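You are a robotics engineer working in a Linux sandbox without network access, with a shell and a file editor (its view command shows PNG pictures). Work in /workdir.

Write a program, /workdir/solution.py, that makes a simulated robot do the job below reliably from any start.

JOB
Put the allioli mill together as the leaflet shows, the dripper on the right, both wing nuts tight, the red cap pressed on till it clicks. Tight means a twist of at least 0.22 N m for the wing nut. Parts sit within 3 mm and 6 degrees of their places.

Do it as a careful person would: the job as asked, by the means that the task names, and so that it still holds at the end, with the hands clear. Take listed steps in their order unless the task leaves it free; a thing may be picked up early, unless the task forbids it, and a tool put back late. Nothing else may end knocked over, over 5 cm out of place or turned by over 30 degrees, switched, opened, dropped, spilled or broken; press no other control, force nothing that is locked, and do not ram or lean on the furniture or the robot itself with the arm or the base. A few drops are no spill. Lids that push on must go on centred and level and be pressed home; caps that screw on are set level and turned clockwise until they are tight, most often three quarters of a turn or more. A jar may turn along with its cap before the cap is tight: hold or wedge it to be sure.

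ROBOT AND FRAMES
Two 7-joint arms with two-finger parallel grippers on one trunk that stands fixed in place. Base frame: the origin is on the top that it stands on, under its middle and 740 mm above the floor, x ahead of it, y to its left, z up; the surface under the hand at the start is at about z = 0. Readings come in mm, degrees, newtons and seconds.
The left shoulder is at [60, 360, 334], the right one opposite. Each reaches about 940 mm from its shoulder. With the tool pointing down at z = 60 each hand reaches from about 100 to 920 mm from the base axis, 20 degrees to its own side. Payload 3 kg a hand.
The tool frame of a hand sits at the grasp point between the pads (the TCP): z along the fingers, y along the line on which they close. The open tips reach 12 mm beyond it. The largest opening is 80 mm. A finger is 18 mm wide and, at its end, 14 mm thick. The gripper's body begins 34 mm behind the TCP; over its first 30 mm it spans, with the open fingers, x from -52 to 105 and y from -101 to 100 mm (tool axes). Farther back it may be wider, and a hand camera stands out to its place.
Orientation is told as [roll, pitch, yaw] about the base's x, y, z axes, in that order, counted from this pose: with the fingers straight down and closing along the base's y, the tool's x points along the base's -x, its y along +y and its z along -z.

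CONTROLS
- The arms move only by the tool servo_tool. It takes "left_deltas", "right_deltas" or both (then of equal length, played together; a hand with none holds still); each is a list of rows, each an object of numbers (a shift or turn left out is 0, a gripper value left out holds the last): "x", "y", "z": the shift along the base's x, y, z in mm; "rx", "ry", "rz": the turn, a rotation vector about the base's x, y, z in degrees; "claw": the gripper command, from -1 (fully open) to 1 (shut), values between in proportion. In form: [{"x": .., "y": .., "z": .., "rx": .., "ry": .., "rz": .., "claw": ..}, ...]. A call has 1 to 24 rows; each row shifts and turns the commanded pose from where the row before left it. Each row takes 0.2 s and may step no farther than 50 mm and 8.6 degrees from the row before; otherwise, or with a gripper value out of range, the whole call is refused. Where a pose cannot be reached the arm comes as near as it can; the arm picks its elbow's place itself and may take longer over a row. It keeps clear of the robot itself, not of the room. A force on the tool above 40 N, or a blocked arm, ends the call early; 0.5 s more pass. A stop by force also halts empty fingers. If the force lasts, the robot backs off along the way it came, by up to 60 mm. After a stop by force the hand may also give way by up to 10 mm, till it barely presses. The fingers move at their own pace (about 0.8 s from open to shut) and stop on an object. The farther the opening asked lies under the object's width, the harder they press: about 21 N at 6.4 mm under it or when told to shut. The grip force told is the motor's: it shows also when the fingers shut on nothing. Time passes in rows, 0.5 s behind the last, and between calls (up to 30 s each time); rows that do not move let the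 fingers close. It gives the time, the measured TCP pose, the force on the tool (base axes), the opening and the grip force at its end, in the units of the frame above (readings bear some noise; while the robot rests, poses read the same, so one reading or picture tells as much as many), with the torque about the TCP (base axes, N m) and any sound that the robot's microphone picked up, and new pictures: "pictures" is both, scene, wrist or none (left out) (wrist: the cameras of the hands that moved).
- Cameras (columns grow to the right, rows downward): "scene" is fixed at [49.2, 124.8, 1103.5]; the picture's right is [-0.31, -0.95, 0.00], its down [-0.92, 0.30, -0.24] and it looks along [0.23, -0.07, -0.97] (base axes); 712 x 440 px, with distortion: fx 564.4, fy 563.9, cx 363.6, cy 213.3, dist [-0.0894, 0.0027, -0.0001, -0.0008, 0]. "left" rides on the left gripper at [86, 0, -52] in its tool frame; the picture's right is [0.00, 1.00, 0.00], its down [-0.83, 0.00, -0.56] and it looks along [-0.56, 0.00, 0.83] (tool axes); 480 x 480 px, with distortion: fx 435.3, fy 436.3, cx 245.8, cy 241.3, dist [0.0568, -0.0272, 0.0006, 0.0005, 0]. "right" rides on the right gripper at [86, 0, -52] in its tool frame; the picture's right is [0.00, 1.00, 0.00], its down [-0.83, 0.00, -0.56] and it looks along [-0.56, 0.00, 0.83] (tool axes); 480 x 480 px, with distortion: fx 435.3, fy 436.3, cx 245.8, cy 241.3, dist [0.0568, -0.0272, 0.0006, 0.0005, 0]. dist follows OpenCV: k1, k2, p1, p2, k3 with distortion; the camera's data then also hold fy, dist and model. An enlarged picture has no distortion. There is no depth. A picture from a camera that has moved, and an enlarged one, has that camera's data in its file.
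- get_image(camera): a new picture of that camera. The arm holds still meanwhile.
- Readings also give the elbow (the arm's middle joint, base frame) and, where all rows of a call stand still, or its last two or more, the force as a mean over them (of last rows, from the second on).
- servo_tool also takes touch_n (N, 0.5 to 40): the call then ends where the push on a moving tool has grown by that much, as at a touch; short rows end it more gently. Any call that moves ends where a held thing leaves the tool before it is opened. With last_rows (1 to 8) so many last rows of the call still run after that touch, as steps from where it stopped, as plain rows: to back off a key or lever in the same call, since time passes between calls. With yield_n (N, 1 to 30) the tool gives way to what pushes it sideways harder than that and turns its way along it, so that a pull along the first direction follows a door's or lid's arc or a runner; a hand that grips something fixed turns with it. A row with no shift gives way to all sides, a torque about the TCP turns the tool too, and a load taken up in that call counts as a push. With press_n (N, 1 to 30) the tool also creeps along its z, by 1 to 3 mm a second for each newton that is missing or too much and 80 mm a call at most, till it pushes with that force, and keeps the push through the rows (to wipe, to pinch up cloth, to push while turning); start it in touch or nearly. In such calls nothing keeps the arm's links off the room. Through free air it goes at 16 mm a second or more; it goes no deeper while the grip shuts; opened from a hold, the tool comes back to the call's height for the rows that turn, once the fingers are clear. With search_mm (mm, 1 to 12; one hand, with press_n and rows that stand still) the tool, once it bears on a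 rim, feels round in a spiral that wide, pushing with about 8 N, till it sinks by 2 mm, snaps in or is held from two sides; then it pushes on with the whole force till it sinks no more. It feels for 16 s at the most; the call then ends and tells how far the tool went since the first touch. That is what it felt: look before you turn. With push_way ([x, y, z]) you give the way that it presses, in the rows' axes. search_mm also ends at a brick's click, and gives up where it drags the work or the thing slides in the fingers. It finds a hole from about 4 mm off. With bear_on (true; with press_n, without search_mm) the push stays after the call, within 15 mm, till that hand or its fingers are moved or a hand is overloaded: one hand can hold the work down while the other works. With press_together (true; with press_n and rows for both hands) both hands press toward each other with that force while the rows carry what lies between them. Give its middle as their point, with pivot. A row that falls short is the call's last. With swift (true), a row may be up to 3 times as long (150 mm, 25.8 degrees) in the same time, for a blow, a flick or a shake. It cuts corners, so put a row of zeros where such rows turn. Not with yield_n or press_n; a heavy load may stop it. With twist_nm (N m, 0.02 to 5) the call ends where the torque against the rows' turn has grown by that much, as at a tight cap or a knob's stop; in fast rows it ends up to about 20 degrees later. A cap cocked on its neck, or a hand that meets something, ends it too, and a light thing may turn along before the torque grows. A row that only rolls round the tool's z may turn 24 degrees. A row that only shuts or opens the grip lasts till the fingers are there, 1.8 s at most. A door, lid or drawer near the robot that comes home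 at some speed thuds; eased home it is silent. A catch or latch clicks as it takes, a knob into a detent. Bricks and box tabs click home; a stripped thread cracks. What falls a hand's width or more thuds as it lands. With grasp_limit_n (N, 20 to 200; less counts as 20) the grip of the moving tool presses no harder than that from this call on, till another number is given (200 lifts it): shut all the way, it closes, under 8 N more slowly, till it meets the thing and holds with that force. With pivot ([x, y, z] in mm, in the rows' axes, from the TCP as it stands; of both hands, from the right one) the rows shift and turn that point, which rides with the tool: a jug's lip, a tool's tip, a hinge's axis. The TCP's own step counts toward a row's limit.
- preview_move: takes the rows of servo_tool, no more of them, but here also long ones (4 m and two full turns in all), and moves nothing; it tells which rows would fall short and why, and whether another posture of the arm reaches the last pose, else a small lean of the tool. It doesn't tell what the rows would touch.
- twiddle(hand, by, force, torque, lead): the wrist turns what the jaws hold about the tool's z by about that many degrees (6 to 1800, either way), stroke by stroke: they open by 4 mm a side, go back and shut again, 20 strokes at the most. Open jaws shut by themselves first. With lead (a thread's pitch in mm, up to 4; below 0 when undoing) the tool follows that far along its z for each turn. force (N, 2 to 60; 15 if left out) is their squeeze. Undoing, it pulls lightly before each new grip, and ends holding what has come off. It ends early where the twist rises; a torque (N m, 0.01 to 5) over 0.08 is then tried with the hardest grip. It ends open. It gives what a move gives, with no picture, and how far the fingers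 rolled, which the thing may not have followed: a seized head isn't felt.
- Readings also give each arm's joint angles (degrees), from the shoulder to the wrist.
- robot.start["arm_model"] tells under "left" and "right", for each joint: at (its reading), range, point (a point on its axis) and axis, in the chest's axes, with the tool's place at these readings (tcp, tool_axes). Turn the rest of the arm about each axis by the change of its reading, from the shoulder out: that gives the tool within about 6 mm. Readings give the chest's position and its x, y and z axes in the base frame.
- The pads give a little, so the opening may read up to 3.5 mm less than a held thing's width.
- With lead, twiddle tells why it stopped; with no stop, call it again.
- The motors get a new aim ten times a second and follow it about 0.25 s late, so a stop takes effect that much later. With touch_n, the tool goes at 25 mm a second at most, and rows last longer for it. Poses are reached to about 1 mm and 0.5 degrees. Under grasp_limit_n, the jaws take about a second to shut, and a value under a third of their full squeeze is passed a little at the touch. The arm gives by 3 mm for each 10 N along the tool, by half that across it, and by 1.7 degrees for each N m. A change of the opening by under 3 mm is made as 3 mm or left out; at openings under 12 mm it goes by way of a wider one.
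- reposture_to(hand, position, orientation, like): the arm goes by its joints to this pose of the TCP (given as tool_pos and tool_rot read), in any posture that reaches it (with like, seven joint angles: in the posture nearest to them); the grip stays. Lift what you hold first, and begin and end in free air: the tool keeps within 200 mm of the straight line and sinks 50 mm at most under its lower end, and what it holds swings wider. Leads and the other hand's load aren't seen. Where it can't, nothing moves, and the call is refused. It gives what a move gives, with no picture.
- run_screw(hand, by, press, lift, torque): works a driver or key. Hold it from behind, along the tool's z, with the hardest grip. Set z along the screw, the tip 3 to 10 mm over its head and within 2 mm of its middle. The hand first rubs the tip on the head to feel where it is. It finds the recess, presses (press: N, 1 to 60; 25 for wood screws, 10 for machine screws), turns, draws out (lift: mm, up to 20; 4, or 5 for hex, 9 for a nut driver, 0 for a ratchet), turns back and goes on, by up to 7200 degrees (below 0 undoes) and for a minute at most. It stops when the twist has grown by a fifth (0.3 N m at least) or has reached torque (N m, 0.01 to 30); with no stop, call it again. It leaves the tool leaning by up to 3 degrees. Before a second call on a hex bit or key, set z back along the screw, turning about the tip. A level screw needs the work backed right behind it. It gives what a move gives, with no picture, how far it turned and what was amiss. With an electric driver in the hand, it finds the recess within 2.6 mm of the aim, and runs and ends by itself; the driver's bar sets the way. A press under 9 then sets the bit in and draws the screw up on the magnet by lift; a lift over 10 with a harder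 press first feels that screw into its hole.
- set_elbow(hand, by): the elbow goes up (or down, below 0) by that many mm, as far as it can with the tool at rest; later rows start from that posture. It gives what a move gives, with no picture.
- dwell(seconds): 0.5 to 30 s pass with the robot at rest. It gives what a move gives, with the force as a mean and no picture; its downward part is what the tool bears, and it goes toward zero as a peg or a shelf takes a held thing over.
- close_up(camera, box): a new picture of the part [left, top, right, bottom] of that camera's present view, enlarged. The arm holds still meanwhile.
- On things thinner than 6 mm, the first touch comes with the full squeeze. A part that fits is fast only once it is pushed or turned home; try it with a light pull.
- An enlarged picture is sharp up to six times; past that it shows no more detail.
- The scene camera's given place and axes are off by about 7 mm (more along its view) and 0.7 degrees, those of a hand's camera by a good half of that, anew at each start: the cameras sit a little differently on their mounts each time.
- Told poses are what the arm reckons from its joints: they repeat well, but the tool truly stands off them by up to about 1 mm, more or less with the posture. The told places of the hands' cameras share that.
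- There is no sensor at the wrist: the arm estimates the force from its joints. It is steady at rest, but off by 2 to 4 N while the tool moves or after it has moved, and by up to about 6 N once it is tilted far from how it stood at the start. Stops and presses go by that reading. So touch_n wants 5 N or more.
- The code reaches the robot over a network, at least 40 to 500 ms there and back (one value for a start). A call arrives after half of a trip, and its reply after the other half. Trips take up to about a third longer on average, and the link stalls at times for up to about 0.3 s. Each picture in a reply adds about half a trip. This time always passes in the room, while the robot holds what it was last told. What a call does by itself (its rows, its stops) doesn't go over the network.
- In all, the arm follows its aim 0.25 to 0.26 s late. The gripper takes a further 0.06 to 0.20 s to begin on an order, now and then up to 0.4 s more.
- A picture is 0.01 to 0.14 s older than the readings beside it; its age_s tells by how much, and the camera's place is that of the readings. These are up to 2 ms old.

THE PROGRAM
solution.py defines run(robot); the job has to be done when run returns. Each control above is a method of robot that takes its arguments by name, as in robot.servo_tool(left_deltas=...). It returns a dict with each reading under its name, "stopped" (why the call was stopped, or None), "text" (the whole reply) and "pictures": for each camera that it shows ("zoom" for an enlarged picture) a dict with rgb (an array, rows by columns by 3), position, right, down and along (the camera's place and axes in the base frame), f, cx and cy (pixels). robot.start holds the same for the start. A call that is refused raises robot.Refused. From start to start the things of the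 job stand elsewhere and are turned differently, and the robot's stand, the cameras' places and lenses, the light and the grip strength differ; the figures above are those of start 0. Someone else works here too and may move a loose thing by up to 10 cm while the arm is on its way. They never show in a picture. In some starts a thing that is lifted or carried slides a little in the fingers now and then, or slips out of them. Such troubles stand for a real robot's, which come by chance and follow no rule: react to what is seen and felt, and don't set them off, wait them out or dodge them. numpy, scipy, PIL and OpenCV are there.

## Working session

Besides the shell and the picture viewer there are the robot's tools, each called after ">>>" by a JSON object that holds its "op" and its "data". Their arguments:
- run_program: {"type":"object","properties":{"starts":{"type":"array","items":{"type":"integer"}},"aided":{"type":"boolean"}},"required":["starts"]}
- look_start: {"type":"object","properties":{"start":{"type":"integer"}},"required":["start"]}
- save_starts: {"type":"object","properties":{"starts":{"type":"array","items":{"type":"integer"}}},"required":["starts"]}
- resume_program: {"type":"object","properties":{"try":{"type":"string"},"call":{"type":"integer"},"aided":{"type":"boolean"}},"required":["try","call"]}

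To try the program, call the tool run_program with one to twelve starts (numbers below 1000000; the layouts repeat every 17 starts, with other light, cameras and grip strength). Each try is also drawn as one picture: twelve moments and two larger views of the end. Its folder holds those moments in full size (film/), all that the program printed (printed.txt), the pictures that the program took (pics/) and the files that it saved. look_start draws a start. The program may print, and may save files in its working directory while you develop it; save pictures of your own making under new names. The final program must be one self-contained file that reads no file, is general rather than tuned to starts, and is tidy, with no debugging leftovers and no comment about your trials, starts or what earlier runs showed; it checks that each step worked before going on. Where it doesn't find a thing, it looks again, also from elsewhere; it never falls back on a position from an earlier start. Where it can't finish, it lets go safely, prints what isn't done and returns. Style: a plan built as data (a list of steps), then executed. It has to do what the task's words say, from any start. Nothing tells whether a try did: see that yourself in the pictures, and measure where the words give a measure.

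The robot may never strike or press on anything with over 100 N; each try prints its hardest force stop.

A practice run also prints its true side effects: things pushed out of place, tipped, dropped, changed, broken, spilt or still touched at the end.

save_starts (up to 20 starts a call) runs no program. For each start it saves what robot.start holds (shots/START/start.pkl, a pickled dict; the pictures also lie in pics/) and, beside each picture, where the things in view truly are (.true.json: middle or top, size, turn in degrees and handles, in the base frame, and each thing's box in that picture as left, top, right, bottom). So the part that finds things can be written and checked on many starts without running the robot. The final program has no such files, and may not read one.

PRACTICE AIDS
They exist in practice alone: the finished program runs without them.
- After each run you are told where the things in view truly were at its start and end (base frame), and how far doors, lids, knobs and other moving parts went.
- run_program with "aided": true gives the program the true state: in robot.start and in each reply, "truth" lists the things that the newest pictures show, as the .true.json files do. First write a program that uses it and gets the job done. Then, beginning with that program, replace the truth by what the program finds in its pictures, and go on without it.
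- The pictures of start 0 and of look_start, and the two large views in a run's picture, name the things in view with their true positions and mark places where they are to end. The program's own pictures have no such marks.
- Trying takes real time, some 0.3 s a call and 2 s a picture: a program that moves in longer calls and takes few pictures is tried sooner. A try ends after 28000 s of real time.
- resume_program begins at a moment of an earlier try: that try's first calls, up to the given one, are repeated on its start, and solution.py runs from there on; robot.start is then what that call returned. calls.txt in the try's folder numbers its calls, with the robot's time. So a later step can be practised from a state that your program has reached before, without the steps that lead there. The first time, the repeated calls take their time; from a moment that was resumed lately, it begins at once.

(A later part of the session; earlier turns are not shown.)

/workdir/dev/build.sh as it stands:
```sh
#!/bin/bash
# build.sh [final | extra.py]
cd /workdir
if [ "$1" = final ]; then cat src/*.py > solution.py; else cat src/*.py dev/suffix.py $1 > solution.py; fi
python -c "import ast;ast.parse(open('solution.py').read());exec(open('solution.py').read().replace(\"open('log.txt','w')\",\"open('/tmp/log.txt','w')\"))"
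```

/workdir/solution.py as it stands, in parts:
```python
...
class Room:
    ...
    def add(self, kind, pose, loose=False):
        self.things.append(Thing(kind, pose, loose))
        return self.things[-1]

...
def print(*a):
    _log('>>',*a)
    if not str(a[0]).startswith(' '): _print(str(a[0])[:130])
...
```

```bash
cd /workdir; cat src/60_room.py
```

```text
# ------------------------------------------------------ room and clearance

SAFE_HEIGHT = 300.0
FAR_EDGE = 745.0  # the arms stay short of this x, for a wall stands behind the table
HOVER = 60.0
PASSING_ROOM, LEAST_ROOM = 20.0, 2.0


def face(xs, ys, z, pitch=8.0):
    return dots(*(np.linspace(*ends, int(np.ptp(ends) / pitch) + 2) for ends in (xs, ys)), z)


def shell(half_x, half_y, zs, x=0.0):
    """Points round the sides of a box."""
    xs = x - half_x, x + half_x
    return np.vstack([face(*sides, z) for z in zs for sides in (
        (xs, (-half_y, -half_y)), (xs, (half_y, half_y)), (xs[:1] * 2, (-half_y, half_y)),
        (xs[1:] * 2, (-half_y, half_y)))])


# The gripper's body, its plug box, the camera on its bracket and the wrist, in the tool's axes.
HAND_POINTS = np.unique(np.vstack([
    face((-21, 21), (-100, 100), -34), shell(25, 102, [-46]), shell(29, 102, [-60]),
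    shell(33, 103, range(-76, -150, -18)),
    face((-52, -28), (-20, 20), -51), shell(12, 20, (-70, -96), -40),
    face((72, 116), (-22, 22), -60), face((32, 116), (-22, 22), -86),
    *[hoop([47], z) for z in range(-100, -300, -32)]]), axis=0)
BALL_POINTS = np.vstack([hoop([66 * np.cos(angle)], 66 * np.sin(angle))[::3] for angle in (-1.3, -0.9, -0.45, 0)])
# The forearm as a row of balls: how far back from the wrist, and how far towards the robot's middle.
FOREARM = np.array([(0, 0), (0, 38), (0, 76), (60, 72), (120, 60), (180, 30), (240, 5)])
UPPER_ARM_LENGTH, FOREARM_LENGTH = 327.0, 393.0


def finger_points(opening):
    finger = np.vstack([face((-9, 9), (0, 14), 12, 5), face((-9, 9), (14, 14), -8, 5),
                        face((-10, 10), (27, 27), -26, 5)]) + (0, opening / 2, 0)
    return np.vstack([finger, finger * (1, -1, 1)])


def wrist_centre(hand, tool):
    """Where the forearm ends."""
    on_axis, axis = tool([0, 0, -207]), tool.R[:, 2]
    return on_axis - 88 * unit(np.cross(axis, np.cross((on_axis - hand.shoulder) * (1, 1, 0), axis)))


def forearm_points(hand, tool):
    """Points under the forearm, the elbow being up."""
    reach = wrist_centre(hand, tool) - hand.shoulder
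    span, along, axis = np.linalg.norm(reach), unit(reach), tool.R[:, 2]
    cosine = (FOREARM_LENGTH ** 2 + span ** 2 - UPPER_ARM_LENGTH ** 2) / (2 * FOREARM_LENGTH * span)
    bend = np.arccos(np.clip(cosine, -1, 1)) + np.radians(12)
    ahead = np.cos(bend) * along - np.sin(bend) * unit(UP - along[2] * along)
    left = unit(np.cross(ahead + 0.3 * unit(reach * (1, 1, 0)), axis))
    left = left if left @ np.cross(UP, along) > 0 else -left
    wrist = tool([0, 0, -207]) - 88 * np.cross(axis, left)
    return np.vstack([centre + BALL_POINTS for centre in wrist - FOREARM @ np.array([ahead, hand.side * left])])


def body_points(hand, tool):
    return np.vstack([tool(HAND_POINTS), forearm_points(hand, tool)])


def bulk_points(kind):
    """Points on the undersides of a thing's bulk."""
    return np.vstack([hoop([solid.radius, solid.radius / 2], solid.bottom, solid[:2]) if isinstance(solid, Drum)
                      else face((-solid.half[0], solid.half[0]), (-solid.half[1], solid.half[1]), -solid.half[2])
                      + solid.middle for solid in kind.bulk])


class Thing:
    """A thing in the room, where it was last seen or put.
    stand: what it rests in until it is taken; seat: where it was last meant to go."""

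    def __init__(self, kind, pose, loose=False):
        self.loose, self.lost, self.stand, self.seat, self.failed_tools = loose, False, None, None, []
        self.become(kind, pose)

    def become(self, kind, pose):
        self.kind, self.pose = kind, pose
        extents = np.array([(np.hypot(solid.x, solid.y) + solid.radius, solid.top) if isinstance(solid, Drum) else
                            (np.hypot(*np.add(np.abs(solid.middle), solid.half)[:2]),
                             solid.middle[2] + (solid.half[1] if solid.slope else solid.half[2]))
                            for solid in kind.bulk])
        self.radius, self.height = extents.max(0)

    def near(self, points, reach):
        """Those of the points that may lie within reach of this thing."""
        points = points[points[:, 2] < self.pose.p[2] + self.height + reach]
        return points[((points[:, :2] - self.pose.p[:2]) ** 2).sum(1) < (self.radius + reach) ** 2]

    def distance(self, points):
        """From the nearest of the points to this thing's bulk, which counts as reaching down to the table."""
        local = self.pose.local(points)
        nearest = np.inf
        for solid in self.kind.bulk:
            if isinstance(solid, Drum):
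                beyond = np.stack([np.hypot(local[:, 0] - solid.x, local[:, 1] - solid.y) - solid.radius,
                                   local[:, 2] - solid.top])
            else:
                x, y, z = ((local - solid.middle) @ turn([solid.slope, 0, 0])).T
                beyond = np.stack([abs(x), abs(y), z]) - np.array(solid.half)[:, None]
            gaps = np.sqrt((np.maximum(beyond, 0) ** 2).sum(0)) + np.minimum(beyond.max(0), 0)
            nearest = gaps.min(initial=nearest)
        return nearest


class Grasp(namedtuple('Grasp', 'thing hand pinch yaw lean side offset', defaults=(0, 0, 1, 0.0))):
    """A way for a hand to take a thing. offset: of the hand's middle, along the line on which it closes."""

    def tool_at(self, pose):
        """The tool's pose, for the thing at that pose."""
        pinch, yaw = self.pinch, self.yaw + (pose.yaw if self.pinch.yaws else 0)
        tips = 12 * np.cos(np.radians(self.lean)) + 11 * abs(np.sin(np.radians(self.lean)))
        point = pose([*pinch.at, max(pinch.height, pinch.floor + tips)])
        point[2] = max(point[2], 1.5 + tips)
        if pinch.rake and self.lean > 50:  # leant so far, the pads hold a low thing with their lowest corners
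            point += 5 * direction(yaw)
        return Pose(point + (self.side * pinch.rim + self.offset) * direction(yaw + 90),
                    turn(-self.side * pinch.slant * direction(yaw)) @ tool_axes(yaw, self.lean))

    @property
    def tool(self):
        return self.tool_at(self.thing.pose)

    @property
    def opening(self):
        return min(80.0, self.pinch.width + 2 * (self.pinch.margin + abs(self.offset)))


class Room:
    """The things on the table and the room that they leave to the hands."""

    def __init__(self, hands):
        self.things = [Thing(ARM_FOOT, Pose(hand.shoulder * (1, 1, 0))) for hand in hands] + [Thing(MAST, Pose())]

    def add(self, kind, pose, loose=False):
        self.things.append(Thing(kind, pose, loose))
        return self.things[-1]

    def all(self, kind):
        return [thing for thing in self.things if thing.kind.name == kind.name]

    def clearance(self, points, skip=(), enough=25.0):
        enough = min(enough, FAR_EDGE - points[:, 0].max())
        for thing in self.things:
            near = () if thing in skip else thing.near(points, max(enough, 0.0))
            if len(near):
                enough = min(enough, thing.distance(near))
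        return enough

    def blockers(self, around, skip=()):
        """Shapes near a point that may hide something there."""
        return [(thing.kind.shape, thing.pose) for thing in self.things
                if thing.kind.shape and not thing.lost and thing not in skip and thing.distance(around[None]) < 130]

    def hand_room(self, hand, tool, opening, touching):
        """How much room a hand has at a pose and on its way there; the fingers may come close to some things."""
        room = 25.0
        for pose in (backed_off(tool, back) for back in (0, 25, HOVER)):
            body = body_points(hand, pose)
            room = self.clearance(body, [hand.load], min(room, body[:, 2].min()))
            room = self.clearance(pose(finger_points(opening)), touching, room - 3) + 3
            if room < LEAST_ROOM:
                break
        return room

    def is_open(self, hand, start, goal, room=PASSING_ROOM):
        """Whether the hand and its load keep that much room to everything between two poses, and clear the table."""
        carried = finger_points(hand.opening)
        if hand.load:
            carried = np.vstack([carried, hand.grip(bulk_points(hand.load.kind))])
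        sweep = (np.vstack([body_points(hand, pose), pose(carried)])
                 for pose in [start] + hand.glide(start, goal, 10 + room, 15.0))
        return all(points[:, 2].min() > room / 3 and self.clearance(points, [hand.load]) > room for points in sweep)

    def arches(self, hand, start, goal):
        """Yields waypoints that lead up, over whatever is in between and down to the goal, the lowest first."""
        heights = np.arange(min(start.p[2], goal.p[2]), SAFE_HEIGHT + 100, 20.0)
        for height, room in [(height, PASSING_ROOM) for height in heights] + [(SAFE_HEIGHT + 40, LEAST_ROOM)]:
            tops = [pose.raised(max(0.0, height - pose.p[2])) for pose in (start, goal)]
            if self.is_open(hand, *tops, room):
                yield [start, *tops, goal]

    def route(self, hand, goal, then=()):
        """Waypoints to the goal that the arm can follow, or None. A leaning hand may have to back out first."""
        starts, back = [hand.aim], backed_off(hand.aim, HOVER)
        if hand.load and hand.grasp.lean and self.is_open(hand, hand.aim, back, 0.5):
            starts.append(back)
        for start in starts:
            for waypoints in islice(self.arches(hand, start, goal), 2):
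                if hand.can_reach(*waypoints, *then):
                    return waypoints
        return None


def backed_off(tool, distance):
    return tool.nudged([0, 0, -distance, 0, 0, 0])


def strain(hand, tool):
    """How awkward it is for an arm to go up and down at a pose: 0 when easy, above 1 when hardly possible."""
    span = np.hypot(*(wrist_centre(hand, tool) - hand.shoulder)[:2])
    across = -hand.side * (tool.p[1] - hand.shoulder[1])
    return (max(0.0, 245 - span) / 17 + max(0.0, span - 620) / 60 + max(0.0, across - 450) / 250
            + max(0.0, abs(hand.wrist_turn(tool)) - 120) / 30)


def crowding(room):
    return np.inf if room < LEAST_ROOM else max(0.0, 20 - room) / 12 + max(0.0, 7 - room) / 2


def cheapest(offers, surcharge):
    """Yields (cost, option), the cheapest first; an offer's surcharge is worked out only once it matters."""
    priced = []
    for index, (cost, option) in enumerate(sorted(offers, key=lambda offer: offer[0]) + [(np.inf, None)]):
        while priced and priced[0][0] < cost:
            yield heapq.heappop(priced)[::2]
        if option is not None:
            heapq.heappush(priced, (cost + surcharge(option), index, option))
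```

```bash
cd /workdir; sed -n 1,360p src/70_skills.py
```

```text
# ------------------------------------------------------------------ skills

CAMERA_AT, CAMERA_ALONG = np.array([86.0, 0.0, -52.0]), np.array([-0.56, 0.0, 0.83])
DOWNWARD_LEAN = 34.0
OVERVIEW_HEIGHT = 410.0
LIFT, LOOK_GAP = 12.0, 14.0
ATTEMPTS, REGRASPS = 10, 6
NUT_FREE, NUT_DRIVE = 52.0, 21.0  # openings: clear of the wings, and just clear of the boss
WING_LAG = 40.0                   # how far the wings trail the fingers that drive them
NUT_STOP, NUT_TIGHT = 0.45, 0.55  # N m as read; the arm's reading may be 0.2 N m too high
CRANK_PLAY = 5.0


def looking_at(point, yaw, lean, distance):
    """The tool's pose that has the hand camera look at the point."""
    axes = tool_axes(yaw, lean)
    return Pose(point - axes @ (CAMERA_AT + distance * CAMERA_ALONG), axes)


def serves(grasp, fitting_hand):
    """Whether the thing can be fitted or turned up in that grasp, without being put down first."""
    kind = grasp.thing.kind
    return grasp.lean in grasp.pinch.leans and bool(grasp.hand is fitting_hand or kind.lying or kind.sunk > 0)


class Fitter:
    """Finds the parts, fetches them and fits them, keeping track of where everything is."""

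    def __init__(self, robot):
        self.mishaps = Trouble, robot.Refused
        self.hands = {name: Hand(robot, name) for name in ('left', 'right')}
        self.room = self.base = None
        self.fitted = {}
        for hand in self.hands.values():
            hand.home = Pose([380, 320 * hand.side, OVERVIEW_HEIGHT], tool_axes(0, DOWNWARD_LEAN))
            hand.berth = hand.home.shifted((-40, 190 * hand.side, 40))

    # ---- finding things

    def survey(self, step):
        """Finds the mill's base, calibrates both hand cameras on it and maps the table."""
        self.room = Room(self.hands.values())
        for hand in self.hands.values():
            hand.move(hand.pose.raised(max(0.0, OVERVIEW_HEIGHT - hand.pose.p[2])), hand.home)
        self.find_base()
        middles, sides = [], []
        for hand in self.hands.values():
            self.calibrate(hand)
            hand.move(Pose(self.base.pose.p + (40, 0, OVERVIEW_HEIGHT), tool_axes(0, 20)))
            middles.append(hand.look())
            hand.home = Pose(self.base.pose.p + (80, 300 * hand.side, OVERVIEW_HEIGHT), hand.home.R)
            self.retire(hand, hand.home)
            sides.append(hand.look())
        for view in middles + sides:
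            self.discover(LEAFLET, [view])
        further = ([self.look_from(*lookout)] for lookout in self.lookouts(self.base.pose.p))
        for views in chain([sides, middles], zip(middles + sides), further):
            if self.take_stock(views):
                break
        for kind in (LEAFLET, HOLDER):
            if not self.room.all(kind):
                raise Trouble('the %s was not found' % kind.name)

    def take_stock(self, views):
        """Adds to the map what the views show; tells whether nothing is missing any more."""
        for kind in STOCK:
            self.discover(kind, views)
        return all(len(self.room.all(kind)) == kind.count for kind in STOCK)

    def find_base(self):
        hand = self.hands['left']
        for x, y in ((360, 30), (360, 200), (360, -120), (480, 30)):
            hand.move(Pose([x, y, OVERVIEW_HEIGHT], hand.home.R))
            for match in seek([hand.look()], BASE):
                self.base = self.room.add(BASE, Pose.upright(*match.pose.p, wrap(match.pose.yaw + 90, 180) - 90))
                return
        raise Trouble("the mill's base was not found")

    def calibrate(self, hand):
        """Finds how the camera sits on the hand, and where the base stands as this arm reckons."""
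        base = self.base.pose
        views = []
        for yaw, lean, distance in ((20, 15, 290), (-45, 30, 260), (-90, 0, 280), (-135, -10, 320), (-180, 10, 280)):
            hand.move(looking_at(base([0, 0, 60]), yaw * hand.side, lean, distance))
            views.append(hand.look())

        def standing(change):
            return base.nudged([*change[6:9], 0, 0, change[9]])

        sights = [Sight(view, BASE.shape, lambda change, told=view.told:
                        told.nudged(change[:6]).inverse() @ standing(change), sunk=BASE.sunk) for view in views]
        change = align(sights, (4, 4, 8, 0.5, 0.5, 0.5, 6, 6, 0.5, 1))
        if np.median([sight.support(change)[0] for sight in sights]) < FOUND:
            raise Trouble('the %s camera does not show the base clearly' % hand.name)
        hand.mount = change[:6]
        hand.mill = self.base.pose = standing(change)

    def vacancy(self, kind):
        """A test for poses at which a thing of that kind would rest on something and not inside anything."""
        others = [thing for thing in self.room.things
                  if not thing.lost and not (kind.rest and thing.kind in (HOLDER, BRIDGE_REST))]

        def is_free(pose):
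            foot = pose(kind.tints[0][1].mean(0) * (1, 1, 0))[None]
            borne = any(thing.distance(foot) < 1.5 for thing in others if not thing.loose)
            return (borne or pose.p[2] in (0, kind.rest)) and all(thing.distance(foot + 5 * UP) > 3 for thing in others)

        return is_free

    def discover(self, kind, views):
        """Looks for things of that kind that are not on the map yet."""
        missing = kind.count - len(self.room.all(kind))
        if not missing:
            return
        vacant, drippers = self.vacancy(kind), self.room.all(DRIPPER)

        def beside_dripper(pose):
            return any(abs(pose.gap(dripper.pose)[0] - BEATER_SOCKET + DRIPPER_SOCKET) < 12 for dripper in drippers)

        for match in seek(views, kind, kind.rest, missing, beside_dripper if kind is BEATER else vacant):
            thing = self.room.add(kind, match.pose, loose=bool(kind.pinches))
            if kind is BRIDGE:
                thing.stand = self.room.add(BRIDGE_REST, match.pose.raised(-BRIDGE.rest))
            if kind is BEATER:
                self.add_holder(thing, *drippers)

    def add_holder(self, beater, dripper):
        """The holder stands under these two. The beater's turn hardly shows from afar; it hangs in line with it."""
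        beater.pose = Pose.upright(*beater.pose.p, heading(beater.pose.p - dripper.pose.p))
        beater.stand = dripper.stand = self.room.add(HOLDER, beater.pose @ Pose([-BEATER_SOCKET, 0, -BEATER.rest]))

    def follow_stand(self, thing, pose, view):
        """The thing has turned up at that pose on its stand: the stand has been moved, with all that is on it."""
        stand, moved = thing.stand, pose @ thing.pose.inverse() @ thing.stand.pose
        if stand.kind is HOLDER:
            guesses = (Pose(pose.p).spun(angle) @ stand.pose.shifted(-thing.pose.p) for angle in range(-60, 61, 15))
            moved = best_of(fit([view], HOLDER.shape, guess, (2, 2, 0, 0, 0, 6)) for guess in guesses).pose
        for other in self.room.things:
            if other.stand is stand:
                other.pose = moved @ stand.pose.inverse() @ other.pose
        stand.pose = moved

    def relocate(self, thing, view, spread, close_by=False):
        """Updates a resting thing's place from the view; tells whether it is there."""
        kind = thing.kind if close_by else thing.kind._replace(guesses=())
        match = fit_turned([view], kind, thing.pose, resting_spread(kind, thing.pose, spread),
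                           self.room.blockers(thing.pose.p, [thing]), kind.sunk)
        if match.support > FOUND:
            thing.pose = match.pose
        return match.support > FOUND

    def identify(self, thing, view, hints=()):
        """The (kind, match) that may show a lost thing, however it lies and whatever it lies on, the best first.
        hints: such pairs from another picture."""
        part = part_of(thing.kind)
        kinds = [lying(part, *attitude) for attitude in part.falls.attitudes] if part.falls else []
        cases = list(product(kinds + [part] * (part.sunk < 0), (0, BASE_TOP, BRIDGE_TOP)))
        if part.rest or not cases:
            cases.append((part, part.rest))
        found = [(kind, match) for kind, height in cases
                 for match in seek([view], off_the_table(kind) if height else kind, height, 1, self.vacancy(kind))]
        if kinds:
            found += [(kinds[0], match) for match in seek_propped(view, kinds[0], 0, self.vacancy(kinds[0]))
                      if match.pose.tilt > 4]
        else:
            found += [(propped(part, match.pose), match) for match in seek_propped(view, part, BASE_TOP)]
        for kind, (pose, _) in hints:
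            match = fit([view], kind.shape, pose, resting_spread(kind, pose, 1), sunk=kind.sunk)
            found.append((kind, with_colours(Match(match.pose, 0.95 * match.support), [view], off_the_table(kind))))
        found = [(kind, match) for kind, match in found if match.support > FOUND and self.shows(view, kind, match.pose)]
        if thing.seat and view.covered(thing.seat(part.shape.points)).mean() < 0.7:
            match = fit_turned([view], part, thing.seat, (6, 6, 4, 6, 6, 8 if part.period else 0),
                               self.room.blockers(thing.seat.p), part.sunk)
            found.append((part, with_colours(match, [view], part._replace(tints=part.tints[:1]))))
        return sorted((case for case in found if case[1].support > FOUND), key=lambda case: -case[1].support)

    def shows(self, view, kind, pose):
        """Whether a thing at that pose would be seen, rather than the known things before it."""
        points = pose(kind.shape.points[kind.shape.points[:, 2] > kind.sunk])
        return view.covered(points, self.room.blockers(pose.p)).mean() < 0.55

    def search(self, thing, hand, view):
        """Looks for a lost thing in the view, and makes sure of it in an enlarged picture."""
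        thing.lost, tried = True, []
        cases = self.identify(thing, view)
        for kind, match in cases:
            points = match.pose(kind.shape.points)
            middle = view.project(points.mean(0))
            if len(tried) < 3 and all(np.linalg.norm(middle - other) > 30 for other in tried):
                tried.append(middle)
                for kind, match in self.identify(thing, hand.look_closely(view, points), cases)[:1]:
                    if match.support > SURE:
                        self.regain(thing, kind, match.pose, view)
                        return

    def regain(self, thing, kind, pose, view):
        """Takes note of where and how a lost thing has turned up."""
        if thing.stand and not kind.lying and abs(pose.p[2] - kind.rest) < 0.1 and pose.gap(thing.pose)[0] > 8:
            self.follow_stand(thing, pose, view)
        # The beater's square looks the same every quarter turn: the nearest to its last turn holds.
        quarters = round(wrap(thing.pose.yaw - pose.yaw) / 90) if kind is BEATER else 0
        thing.become(kind, pose.spun(90 * quarters))
        thing.lost = False

    def refresh(self, hand, view):
        """Follows the things in view that have moved."""
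        for thing in [thing for thing in self.room.things if thing.loose and thing is not hand.load]:
            spots, blockers = thing.pose(thing.kind.tints[0][1]), self.room.blockers(thing.pose.p, [thing])
            if not thing.lost and view.covered(spots, blockers).mean() < 0.3:
                thing.lost = not self.relocate(thing, view, 3)
        for thing in [thing for thing in self.room.things if thing.lost]:
            self.search(thing, hand, view)

    def lookouts(self, near):
        """Hands and their poses that overlook the whole table between them, those near a point first."""
        return sorted(((hand, hand.home.shifted((x, y * hand.side, 0)))
                       for hand, x, y in product(self.hands.values(), (-60, 80), (120, -80, -260))),
                      key=lambda lookout: np.linalg.norm(lookout[1](CAMERA_AT) - near))

    def look_from(self, hand, lookout):
        self.work_with(hand)
        self.retire(hand, lookout)
        if not hand.load:
            hand.open_to(80)
        return hand.look()

    def locate(self, kind, fitting_hand):
        """The loose things of that kind. Looks from home and, while any is missing, from other places."""
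        near = next((thing.pose.p for thing in self.room.all(kind) if thing.lost), fitting_hand.home.p)
        for hand, lookout in [(fitting_hand, fitting_hand.home)] + self.lookouts(near):
            view = self.look_from(hand, lookout)
            self.refresh(hand, view)
            self.discover(kind, [view])
            things = [thing for thing in self.room.all(kind) if thing.loose and not thing.lost]
            if things and not any(thing.lost for thing in self.room.all(kind)):
                break
        if not things:
            raise Trouble('the %s was not found' % kind.name)
        return things

    # ---- keeping the arms out of each other's way

    def retire(self, hand, goal):
        """Sends the hand to a pose high above the table."""
        if hand.aim.gap(goal)[0] > 5:
            rise = hand.aim.raised(max(0.0, SAFE_HEIGHT - hand.aim.p[2]))
            hand.move(*(self.room.route(hand, goal) or (rise, goal)))
            hand.straighten()

    def park(self, hand):
        self.retire(hand, hand.berth)

    def work_with(self, hand):
        """Has the other hand wait aside, and takes the base's place as this one reckons it."""
        for other in self.hands.values():
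            if other is not hand:
                self.park(other)
        self.base.pose = hand.mill

    def unfold(self, hand):
        """Where the arm has had to swing its elbow aside: moves away from the shoulder and raises it again."""
        if hand.elbow_swing() > 100:
            out = hand.shoulder + 380 * unit((hand.aim.p - hand.shoulder) * (1, 1, 0))
            route = self.room.route(hand, Pose([out[0], out[1], SAFE_HEIGHT], hand.aim.R))
            if route:
                hand.move(*route, step=30.0)
                hand.raise_elbow()

    # ---- fetching

    def grasps(self, thing, fitting_hand):
        """Yields (cost, way to take the thing), the best first.
        A light thing may be taken off the hand's middle: the closing finger rakes it in."""
        offers, detour = [], 3 if thing.kind.lying else 2
        for hand, (rank, pinch) in product(self.hands.values(), enumerate(thing.kind.pinches)):
            for yaw, lean, side in product(pinch.yaws or range(0, 360, 15), LEANS, (1, -1) if pinch.rim else (1,)):
                grasp = Grasp(thing, hand, pinch, yaw, lean, side)
                tool = grasp.tool
                cost = (2 * strain(hand, tool) + abs(lean) / 40 + abs(hand.wrist_turn(tool)) / 900
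                        + 1.2 * rank / max(8, len(thing.kind.pinches))
                        + 0.8 * (hand is not fitting_hand) + detour * (not serves(grasp, fitting_hand))
                        + 8 * bool(pinch.rim) * abs(direction(yaw + 90) @ thing.pose.R[:, 2])
                        + sum(np.less(tool.gap(failed), (30, 20)).all() for failed in thing.failed_tools))
                for offset in np.array([0, -1, 1, -0.5, 0.5]) * pinch.rake if pinch.rake else (0,):
                    offers.append((cost + (1.5 + abs(offset) / 30) * bool(offset), grasp._replace(offset=offset)))
        return cheapest([offer for offer in offers if offer[0] < 10],
                        lambda grasp: crowding(self.room.hand_room(grasp.hand, grasp.tool, grasp.opening, [thing])))

    def approach(self, things, fitting_hand):
        """Brings the best suited hand above the handiest of the things; returns its grasp."""
        offers = heapq.merge(*(self.grasps(thing, fitting_hand) for thing in things), key=lambda offer: offer[0])
        for _, grasp in islice(offers, 80):
            hand, tool = grasp.hand, grasp.tool
            self.work_with(hand)
            inward = 3 * unit((hand.shoulder - tool.p) * (1, 1, 0))
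            route = self.room.route(hand, backed_off(tool, HOVER), then=[tool.shifted(inward), tool.raised(LIFT)])
            if route:
                hand.grasp = grasp
                hand.open_to(grasp.opening)
                hand.move(*route)
                return grasp
        for thing in things:
            thing.lost = True
        raise Trouble('the %s is out of reach' % things[0].kind.name)

    def hover(self, things, fitting_hand):
        """Approaches one of the things until a look from close by bears the grasp out; returns that grasp."""
        for _ in range(4):
            grasp = self.approach(things, fitting_hand)
            thing, planned, view = grasp.thing, grasp.tool, grasp.hand.look()
            if not self.relocate(thing, view, 3, close_by=True):
                thing.failed_tools.append(planned)
                self.search(thing, grasp.hand, view)
            elif np.less(planned.gap(grasp.tool), (3.5, 5)).all():
                return grasp
            if thing.lost:
                break
        raise Trouble('the %s is not where it was' % thing.kind.name)

    def pick(self, grasp):
        """Takes the thing under the hand and lifts it a little."""
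        thing, hand, pinch = grasp[:3]
        thing.failed_tools.append(grasp.tool)
        thing.lost = True
        hand.feel(backed_off(grasp.tool, 40), 5.0)
        if hand.feel(grasp.tool, 5.0) and hand.pose.gap(grasp.tool)[0] > 2.5:
            raise Trouble('the fingers met something beside the %s' % thing.kind.name)
        self.relocate(thing, hand.look(), 1)
        hand.settle(grasp.tool)
        hand.open_to(0)
        if not hand.has_grip():
            raise Trouble('the %s is not between the fingers' % thing.kind.name)
        thing.failed_tools.pop()
        thing.lost, thing.stand = False, None
        if not pinch.leans:
            lowest = thing.pose(thing.kind.shape.points)[:, 2].min()
            thing.pose = Pose.upright(*thing.pose.p[:2], lowest, thing.pose.yaw)
        hand.load, hand.grasp, hand.grip = thing, grasp._replace(offset=0.0), hand.pose.inverse() @ thing.pose
        if not pinch.rim:
            hand.grip.p[1] -= hand.grip([*pinch.at, pinch.height])[1]
        hand.move(hand.aim.raised(LIFT), step=6.0)

    def turn_up(self, hand):
        """Reckons the fallen part in the hand as turned up, as far as the hand can lean the other way.
        One that cannot stand on the table is turned right up and fitted in the same grasp."""
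        thing, grasp = hand.load, hand.grasp
        part, attitude, tilt, spin = thing.kind.lying
        direct = part.sunk > 0 and tilt < 120
        reach = tilt if direct else max(abs(grasp.lean - lean) for lean in LOW_LEANS)
        swings = [tilt] + [tilt - lower for lower, _ in part.falls.attitudes if lower < tilt]
        swing = max((swing for swing in swings if swing <= reach), default=reach)
        lean = grasp.lean - np.sign(grasp.lean) * swing
        thing.become(part if swing == tilt else lying(part, tilt - swing, spin), thing.pose)
        upright = hand.grip.spun(grasp.yaw - 180 * (grasp.lean < 0)) @ attitude
        hand.grip = upright @ thing.kind.lying.pose.inverse() if thing.kind.lying else upright
        hand.grasp = grasp._replace(lean=lean, pinch=grasp.pinch._replace(leans=(lean,) * direct))
        if part is CRANK and tilt > 120:
            # Stood straight on its end it would fall back; leant sideways too, it topples onto its side.
```

```bash
cd /workdir; sed -n 361,700p src/70_skills.py; cat src/80_plan.py
```

```text
            hand.grip = hand.grip.nudged([0, 0, 0, 28, 0, 0])

    def study_load(self, hand):
        """Measures how the held thing sits in the fingers, where it may have slid; returns the views used."""
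        kind, pose, view = hand.load.kind, hand.pose @ hand.grip, hand.look()
        points = pose(kind.shape.points)
        views = [view, hand.look_closely(view, np.vstack([points, points - (LOOK_GAP + 8) * UP]))]
        about = Pose.upright(*hand.pose.p, hand_yaw(hand.pose))
        spread = (1, 1, 1, 2, 2, 3) if hand.grasp.pinch.rim else (2, 0.5, 1, 0.7, 2, 8 if kind is NUT else 1.5)
        match = fit_turned(views, kind, pose, spread, about=about)
        slid = fit(views[:1], kind.shape, pose, np.maximum(spread, (4, 0, 4, 0, 8, 0)), about=about)
        slid = fit(views, kind.shape, slid.pose, spread, about=about)
        match = slid if slid.support > match.support + 0.04 else match
        if match.support < FOUND - 0.1:
            raise Trouble('the %s is not seen in the hand' % kind.name)
        hand.grip = hand.pose.inverse() @ match.pose
        return views

    def carry(self, hand, pose, above):
        """Brings the held thing to that height above a pose; tells whether the arm could do it."""
        tool = pose @ hand.grip.inverse()
        route = self.room.route(hand, tool.raised(above), then=[tool])
        if route:
            hand.move(*route, step=30.0)
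        return bool(route)

    def put_down(self, hand, pose):
        """Stands the held thing at that pose; tells whether the arm could get there."""
        if not self.carry(hand, pose, max(0.0, hand.load.kind.sunk) + LOOK_GAP):
            return False
        hand.feel(pose @ hand.grip.inverse(), 2.0, force=6.0)
        self.let_go(hand, pose)
        return True

    def let_go(self, hand, pose):
        """Opens the fingers on a thing that rests at that pose and draws back."""
        hand.load.pose, hand.load = pose, None
        hand.open_to(hand.grasp.opening)
        hand.move(backed_off(hand.aim, 15), step=7.5)
        hand.move(backed_off(hand.aim, HOVER - 15), step=25.0)

    def free_spots(self, hand, fitting_hand):
        """Yields (cost, pose on the table from which the held thing can be taken properly), the best first.
        Where the hand reaches lower than the thing, that pose is a little above the table."""
        thing, offers = hand.load, []
        lowest = hand.grip.local(np.vstack([HAND_POINTS, finger_points(hand.opening)]))[:, 2].min()
        next_grasps = [Grasp(thing, fitting_hand, pinch, yaw, lean) for pinch in thing.kind.pinches[:2]
                       for yaw in pinch.yaws or range(0, 360, 45) for lean in pinch.leans[:1]]
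        for x, y in product(range(-160, 221, 20), range(-400, 401, 25)):
            place = self.base.pose.p * (1, 1, 0) + (x, y, max(0.0, LEAST_ROOM + 0.5 - lowest))
            cost = (3 * strain(fitting_hand, Pose(place + 15 * UP, tool_axes(0)))
                    + thing.pose.gap(Pose(place))[0] / 250)
            if cost < 5 and self.room.clearance(place[None], [thing], 50) >= 50:
                for swing in range(0, 360, 30):
                    pose = Pose.upright(*place, thing.pose.yaw + swing)
                    tool = pose @ hand.grip.inverse()
                    offers.append((cost + 2 * strain(hand, tool) + hand.aim.gap(tool)[1] / 400, pose))

        def retaking(grasp, pose):
            tool = grasp.tool_at(pose)
            room = self.room.hand_room(fitting_hand, tool, grasp.opening, [thing])
            return min(8.0, 2 * strain(fitting_hand, tool) + crowding(room))

        def surcharge(pose):
            room = self.room.hand_room(hand, pose @ hand.grip.inverse(), hand.grasp.opening, [thing])
            cost = crowding(min(room, self.room.clearance(pose(bulk_points(thing.kind)), [thing], 40) / 2))
            return cost if cost == np.inf else cost + min((retaking(grasp, pose) for grasp in next_grasps), default=0)

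        return cheapest(offers, surcharge)

    def set_aside(self, hand, fitting_hand):
        """Puts the held thing down where it is easy to take. One that may topple there has to be found anew."""
        thing = hand.load
        if not any(self.put_down(hand, pose) for _, pose in islice(self.free_spots(hand, fitting_hand), 20)):
            raise Trouble('there is no free spot for the %s' % thing.kind.name)
        thing.lost = bool(thing.kind.lying or thing.pose.p[2] > 3)
        thing.pose = thing.pose.raised(-thing.pose.p[2])

    def fetch(self, kind, fitting_hand):
        """Returns the hand that now holds a loose thing of that kind the way that it is fitted.
        A hand that holds it already has had a mishap, and first looks whether anything has moved."""
        for hand in self.hands.values():
            if hand.load:
                self.refresh(hand, self.look_from(hand, hand.home))
        for _ in range(REGRASPS):
            for hand in self.hands.values():
                if hand.load and hand.load.kind.lying and serves(hand.grasp, fitting_hand):
                    self.turn_up(hand)
                if hand.load and serves(hand.grasp, fitting_hand):
                    return hand
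                if hand.load:
                    self.set_aside(hand, fitting_hand)
            self.pick(self.hover(self.locate(kind, fitting_hand), fitting_hand))
        raise Trouble('the %s cannot be taken upright' % kind.name)

    # ---- fitting

    def under(self, step):
        return self.fitted[step.onto] if step.onto else self.base

    def seat_of(self, step):
        """Where the step's part belongs, given where the part under it is."""
        return self.under(step).pose @ Pose(step.at)

    def bring(self, step, hand):
        """Carries the part to just above its seat; returns the part's turn against the seat."""
        seat, offers = self.seat_of(step), []
        for swing in range(0, 360, 15 if step.twirl < np.inf else step.kind.period):
            tool = seat.spun(swing) @ hand.grip.inverse()
            askew = abs(wrap(hand_yaw(tool) - self.base.pose.yaw - step.facing))
            twirl = step.twirl if swing % (step.kind.period or 360) else 0
            offers.append((2 * strain(hand, tool) + askew / 30 + twirl, (swing, tool)))
        touching, opening = [hand.load, self.fitted.get(step.onto)], hand.grasp.opening
        offers = cheapest(offers, lambda option: crowding(self.room.hand_room(hand, option[1], opening, touching)))
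        for _, (swing, _) in islice(offers, 8):
            if self.carry(hand, seat.spun(swing), step.depth + LOOK_GAP):
                return swing
        raise Trouble('the seat of the %s is out of reach' % step.kind.name)

    def aim(self, step, hand, swing):
        """Measures part and seat in one picture; returns the tool's pose that seats the part."""
        views, under = self.study_load(hand), self.under(step)
        blockers = self.room.blockers(under.pose.p, [under, hand.load])
        match = fit_turned(views, under.kind, under.pose, (1, 1, 0, 0, 0, 3 if under.kind is BEATER else 0),
                           blockers + [(hand.load.kind.shape, hand.pose @ hand.grip)])
        if match.support > FOUND:
            under.pose = match.pose
        return self.seat_of(step).spun(swing) @ hand.grip.inverse()

    def insert(self, step, hand):
        """Lowers the held part onto its seat, feeling round for the way in where it bears on a rim."""
        self.unfold(hand)
        swing = self.bring(step, hand)
        for _ in range(3):
            goal = self.aim(step, hand, swing)
            if goal.gap(hand.aim)[1] > 90:
                raise Trouble('the %s is held the wrong way round' % step.kind.name)
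            hand.clicked = False
            hand.move(goal.raised(step.depth + 3), step=6.0)
            hand.settle(goal.raised(step.depth + 3))
            if step.depth < 30 or not hand.feel(goal.raised(15), 4.0, force=6.0):
                hand.feel(goal.raised(-2.5), 2.0, force=6.0)
            for seconds, search in ((1.0, {}), (0.4, {'search_mm': 3})):
                if hand.pose.p[2] > goal.p[2] + step.slack and hand.has_grip():
                    hand.press(10, seconds, **search)
            if not hand.has_grip():
                raise Trouble('the %s has slipped out' % step.kind.name)
            if hand.pose.p[2] < goal.p[2] + step.slack:
                if hand.pose.gap(goal)[1] > 1.5:
                    hand.move(Pose(hand.aim.p, goal.R))
                return
            hand.move(hand.aim.raised(goal.p[2] + step.depth + LOOK_GAP - hand.aim.p[2]), step=6.0)
        raise Trouble('the %s does not go into its place' % step.kind.name)

    def measure(self, hand, thing):
        """The pose of a thing on the mill, seen by the hand above it."""
        views, blockers = [hand.look()], self.room.blockers(thing.pose.p, [thing])
        spread = np.array([1.5, 1.5, 2, 2, 3, 6 if thing.kind.period else 0])
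        match = fit_turned(views, thing.kind, thing.pose, spread, blockers)
        if match.support < FOUND + 0.2:
            match = best_of([match, fit_turned(views, thing.kind, thing.pose, 3 * spread, blockers)])
        if match.support < FOUND:
            raise Trouble('the %s is not seen in its place' % thing.kind.name)
        return match.pose

    def mount(self, step):
        """Fetches a part, fits it and checks how it sits."""
        hand = self.fetch(step.kind, self.hands[step.hand])
        thing = hand.load
        thing.seat = self.seat_of(step)
        self.insert(step, hand)
        if step.finish:
            step.finish(self, step, hand)
        seat = self.seat_of(step)
        self.let_go(hand, seat.spun((hand.pose @ hand.grip).yaw - seat.yaw) if thing.kind is NUT else seat)
        pose = self.measure(hand, thing)
        if np.greater(pose.gap(thing.pose), (3, 90)).any() or pose.tilt > step.tilt:
            thing.pose = pose
            raise Trouble('the %s does not sit properly' % step.name)
        thing.loose, self.fitted[step.name] = False, thing

    def press_home(self, step, hand):
        hand.press(15, 2)

    def click_on(self, step, hand):
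        """Presses, ever harder, until the click is heard."""
        for force in (15, 22, 30):
            hand.press(force, 2)
            if hand.clicked:
                return
        raise Trouble('the %s does not click' % step.name)

    def line_up(self, step):
        """Turns the crank, and the beater with it, until it lies along the bridge."""
        hand, crank = self.hands[step.hand], self.fitted[step.crank]
        grasp = hand.grasp = Grasp(crank, hand, CRANK.pinches[0], 180)
        for _ in range(3):
            hand.open_to(grasp.opening)
            hand.move(backed_off(grasp.tool, HOVER), step=20.0)
            crank.pose = self.measure(hand, crank)
            error = wrap(self.base.pose.yaw - crank.pose.yaw)
            if abs(error) < 2.5:
                return
            hand.move(backed_off(grasp.tool, HOVER))
            if hand.feel(grasp.tool, 5.0):
                raise Trouble('the fingers met something beside the crank')
            hand.open_to(0)
            for angle in (error + np.sign(error) * CRANK_PLAY, error):
                hand.move(grasp.tool_at(crank.pose.spun(angle)))
            crank.pose = crank.pose.spun(error)
        raise Trouble('the crank does not line up')

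    def tighten(self, step):
        """Runs a wing nut down in half turns, the fingers standing round its boss and driving the wings."""
        hand, nut = self.hands[step.hand], self.fitted[step.nut]
        centre = nut.pose.p * (1, 1, 0) + (BRIDGE_TOP + 17) * UP
        middle = -hand.wrist_turn(Pose(centre, tool_axes(0)))

        def at(yaw):
            return Pose(centre, tool_axes(middle + yaw))

        first = wrap(self.measure(hand, nut).yaw - middle - 50, 180) + 50
        hand.roll(NUT_FREE, at(first).raised(30), 8.0)
        if hand.feel(at(first), 5.0):
            raise Trouble('the fingers met something beside the wing nut')
        for start in [first] + [90 + WING_LAG / 2] * 19:
            hand.roll(NUT_FREE, at(start), 23.0)
            if self.drive_wings(hand, at(-90 - WING_LAG / 2)):
                break
        else:
            raise Trouble('the wing nut does not get tight')
        nut.pose = Pose.upright(*centre[:2], BRIDGE_TOP, hand_yaw(hand.pose) + WING_LAG)
        hand.roll(NUT_FREE, hand.aim.spun(-10), 10.0)
        hand.move(hand.aim.raised(HOVER), step=15.0)
        pose = self.measure(hand, nut)
        if pose.p[2] > nut.pose.p[2] + 2:
            raise Trouble('the wing nut is not down on the bridge')
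        nut.pose = nut.pose.spun(pose.yaw - nut.pose.yaw)

    def drive_wings(self, hand, end):
        """One stroke. Where it meets resistance it goes on in small steps; tells whether the nut is tight."""
        if hand.roll(NUT_DRIVE, end, 12.0, twist_nm=NUT_STOP):
            for pose in hand.glide(hand.aim, end, 5.0, 4.0):
                hand.play(rows_through([hand.aim, pose]), pose)
                if hand.twist() > NUT_TIGHT:
                    return True
        return False

    # ---- mishaps

    def perform(self, action, step):
        """Carries a step out, starting it over where something goes wrong."""
        for attempt in range(ATTEMPTS):
            try:
                if attempt:
                    self.recover()
                return action(self, step)
            except self.mishaps as mishap:
                print('%s: %s' % (step.name, mishap))
        raise Trouble('gave up at the step "%s"' % step.name)

    def recover(self):
        for hand in self.hands.values():
            self.draw_back(hand)

    def draw_back(self, hand):
        """Lifts the hand from what it may touch. A part that has slipped out is noted as lost; one that is still
        held may have slid, and is to be put down and taken afresh if it can stand."""
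        if hand.load:
            hand.open_to(0)
            if not hand.has_grip():
                hand.load.pose = Pose.upright(*hand.pose.p[:2], 0, (hand.pose @ hand.grip).yaw)
                hand.load.lost, hand.load = True, None
            elif hand.load.kind.sunk < 0:
                hand.grasp = hand.grasp._replace(pinch=hand.grasp.pinch._replace(leans=()))
        if hand.grasp and hand.pose.p[2] < SAFE_HEIGHT:
            if not hand.load:
                hand.open_to(max(hand.opening, hand.grasp.opening))
            hand.feel(hand.aim.raised(HOVER), 5.0, force=15.0)

    def stand_down(self):
        """Puts back whatever is still held and takes both hands away from the mill."""
        for hand in self.hands.values():
            for move in (self.draw_back, self.put_back, self.lay_down, self.park):
                try:
                    move(hand)
                except self.mishaps as mishap:
                    print(mishap)

    def put_back(self, hand):
        thing = hand.load
        if thing and self.room.hand_room(hand, thing.pose @ hand.grip.inverse(), hand.opening, [thing]) > LEAST_ROOM:
            self.put_down(hand, thing.pose)

    def lay_down(self, hand):
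        """Lowers what is still held until it bears on something, and lets go."""
        if hand.load:
            hand.feel(hand.aim.raised(-hand.aim.p[2]), 4.0, force=6.0)
            self.let_go(hand, hand.pose @ hand.grip)


# -------------------------------------------------------------------- plan

Survey = namedtuple('Survey', 'name')
Mount = namedtuple('Mount', 'name kind hand onto at depth facing twirl slack tilt finish',
                   defaults=(0.0, 2.5, 5.0, None))
Mount.__doc__ = """Fit a part. onto, at: the part that takes it (None: the base) and the place on that;
depth: how far it goes on; facing: the hand's best yaw against the base; twirl: the cost of any other turn
than the leaflet's; slack: how far it may stand proud before the finish; tilt: how far it may lean afterwards."""
Tighten = namedtuple('Tighten', 'name nut hand')
LineUp = namedtuple('LineUp', 'name crank hand')
ACTIONS = {Survey: Fitter.survey, Mount: Fitter.mount, Tighten: Fitter.tighten, LineUp: Fitter.line_up}

PLAN = [
    Survey('finding the parts'),
    Mount('mortar', MORTAR, 'left', None, (0, 0, 18), depth=7, facing=0),
    Mount('splash ring', RING, 'left', 'mortar', (0, 0, 55), depth=7, facing=0),
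    Mount('bridge', BRIDGE, 'left', None, (0, 0, POST_TOP), depth=26, facing=0, twirl=np.inf),
    Mount('left wing nut', NUT, 'right', None, (-POST_X, 0, STUD_TOP - 6), depth=6, facing=90, slack=2, tilt=8),
    Tighten('left nut tight', 'left wing nut', 'right'),
    Mount('right wing nut', NUT, 'right', None, (POST_X, 0, STUD_TOP - 6), depth=6, facing=90, slack=2, tilt=8),
    Tighten('right nut tight', 'right wing nut', 'right'),
    Mount('beater', BEATER, 'right', 'bridge', (0, 0, -69), depth=83, facing=135, twirl=6),
    Mount('dripper', DRIPPER, 'right', 'bridge', (DRIPPER_X, 0, -8), depth=22, facing=180, slack=3),
    Mount('dripper lid', LID, 'right', 'dripper', (0, 0, 55), depth=7, facing=180, slack=4, finish=Fitter.press_home),
    # The crank sags towards its knob until the cap holds it down.
    Mount('crank', CRANK, 'right', 'beater', (0, 0, 143), depth=21, facing=180, twirl=np.inf, tilt=10),
    Mount('red cap', CAP, 'right', 'beater', (0, 0, 154), depth=10, facing=180, slack=5, finish=Fitter.click_on),
    LineUp('crank to the left', 'crank', 'right'),
]


def run(robot):
    fitter, left_to_do = Fitter(robot), list(PLAN)
    try:
        for step in PLAN:
            fitter.perform(ACTIONS[type(step)], step)
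            left_to_do.pop(0)
    except fitter.mishaps as mishap:
        print(mishap)
    fitter.stand_down()
    print('Not done: ' + ', '.join(step.name for step in left_to_do) if left_to_do else 'The mill is put together.')
```

```bash
cd /workdir; dev/build.sh final; wc -l solution.py; python - <<'E'
import ast,re,collections
src=open('solution.py').read()
t=ast.parse(src)
names=set()
for n in ast.walk(t):
    if isinstance(n,(ast.FunctionDef,ast.ClassDef)): names.add(n.name)
for n in t.body:
    if isinstance(n,ast.Assign):
        for x in ast.walk(n.targets[0]):
            if isinstance(x,ast.Name): names.add(x.id)
    if isinstance(n,(ast.Import,ast.ImportFrom)):
        for a in n.names: names.add(a.asname or a.name)
for nm in sorted(names):
    c=len(re.findall(r'\b'+nm+r'\b',src))
    if c<2: print('unused',nm)
attrs=collections.Counter(n.attr for n in ast.walk(t) if isinstance(n,ast.Attribute) and isinstance(n.ctx,ast.Load))
for n in ast.walk(t):
    if isinstance(n,ast.Attribute) and isinstance(n.ctx,ast.Store) and not attrs[n.attr]: print('attr never read',n.attr)
E
python -m pyflakes solution.py 2>&1 | head; grep -n "open(\|truth\|TODO\|debug\|start [0-9]" solution.py | head; cp solution.py /tmp/final_063.py; md5sum solution.py
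```

```text
1900 solution.py
unused __call__
unused __matmul__
attr never read __doc__
attr never read __doc__
attr never read __doc__
attr never read __doc__
python3.13: No module named pyflakes
1146:    def is_open(self, hand, start, goal, room=PASSING_ROOM):
1160:            if self.is_open(hand, *tops, room):
1166:        if hand.load and hand.grasp.lean and self.is_open(hand, hand.aim, back, 0.5):
925f1820a6a1de3bc871049cd726583b  solution.py
```

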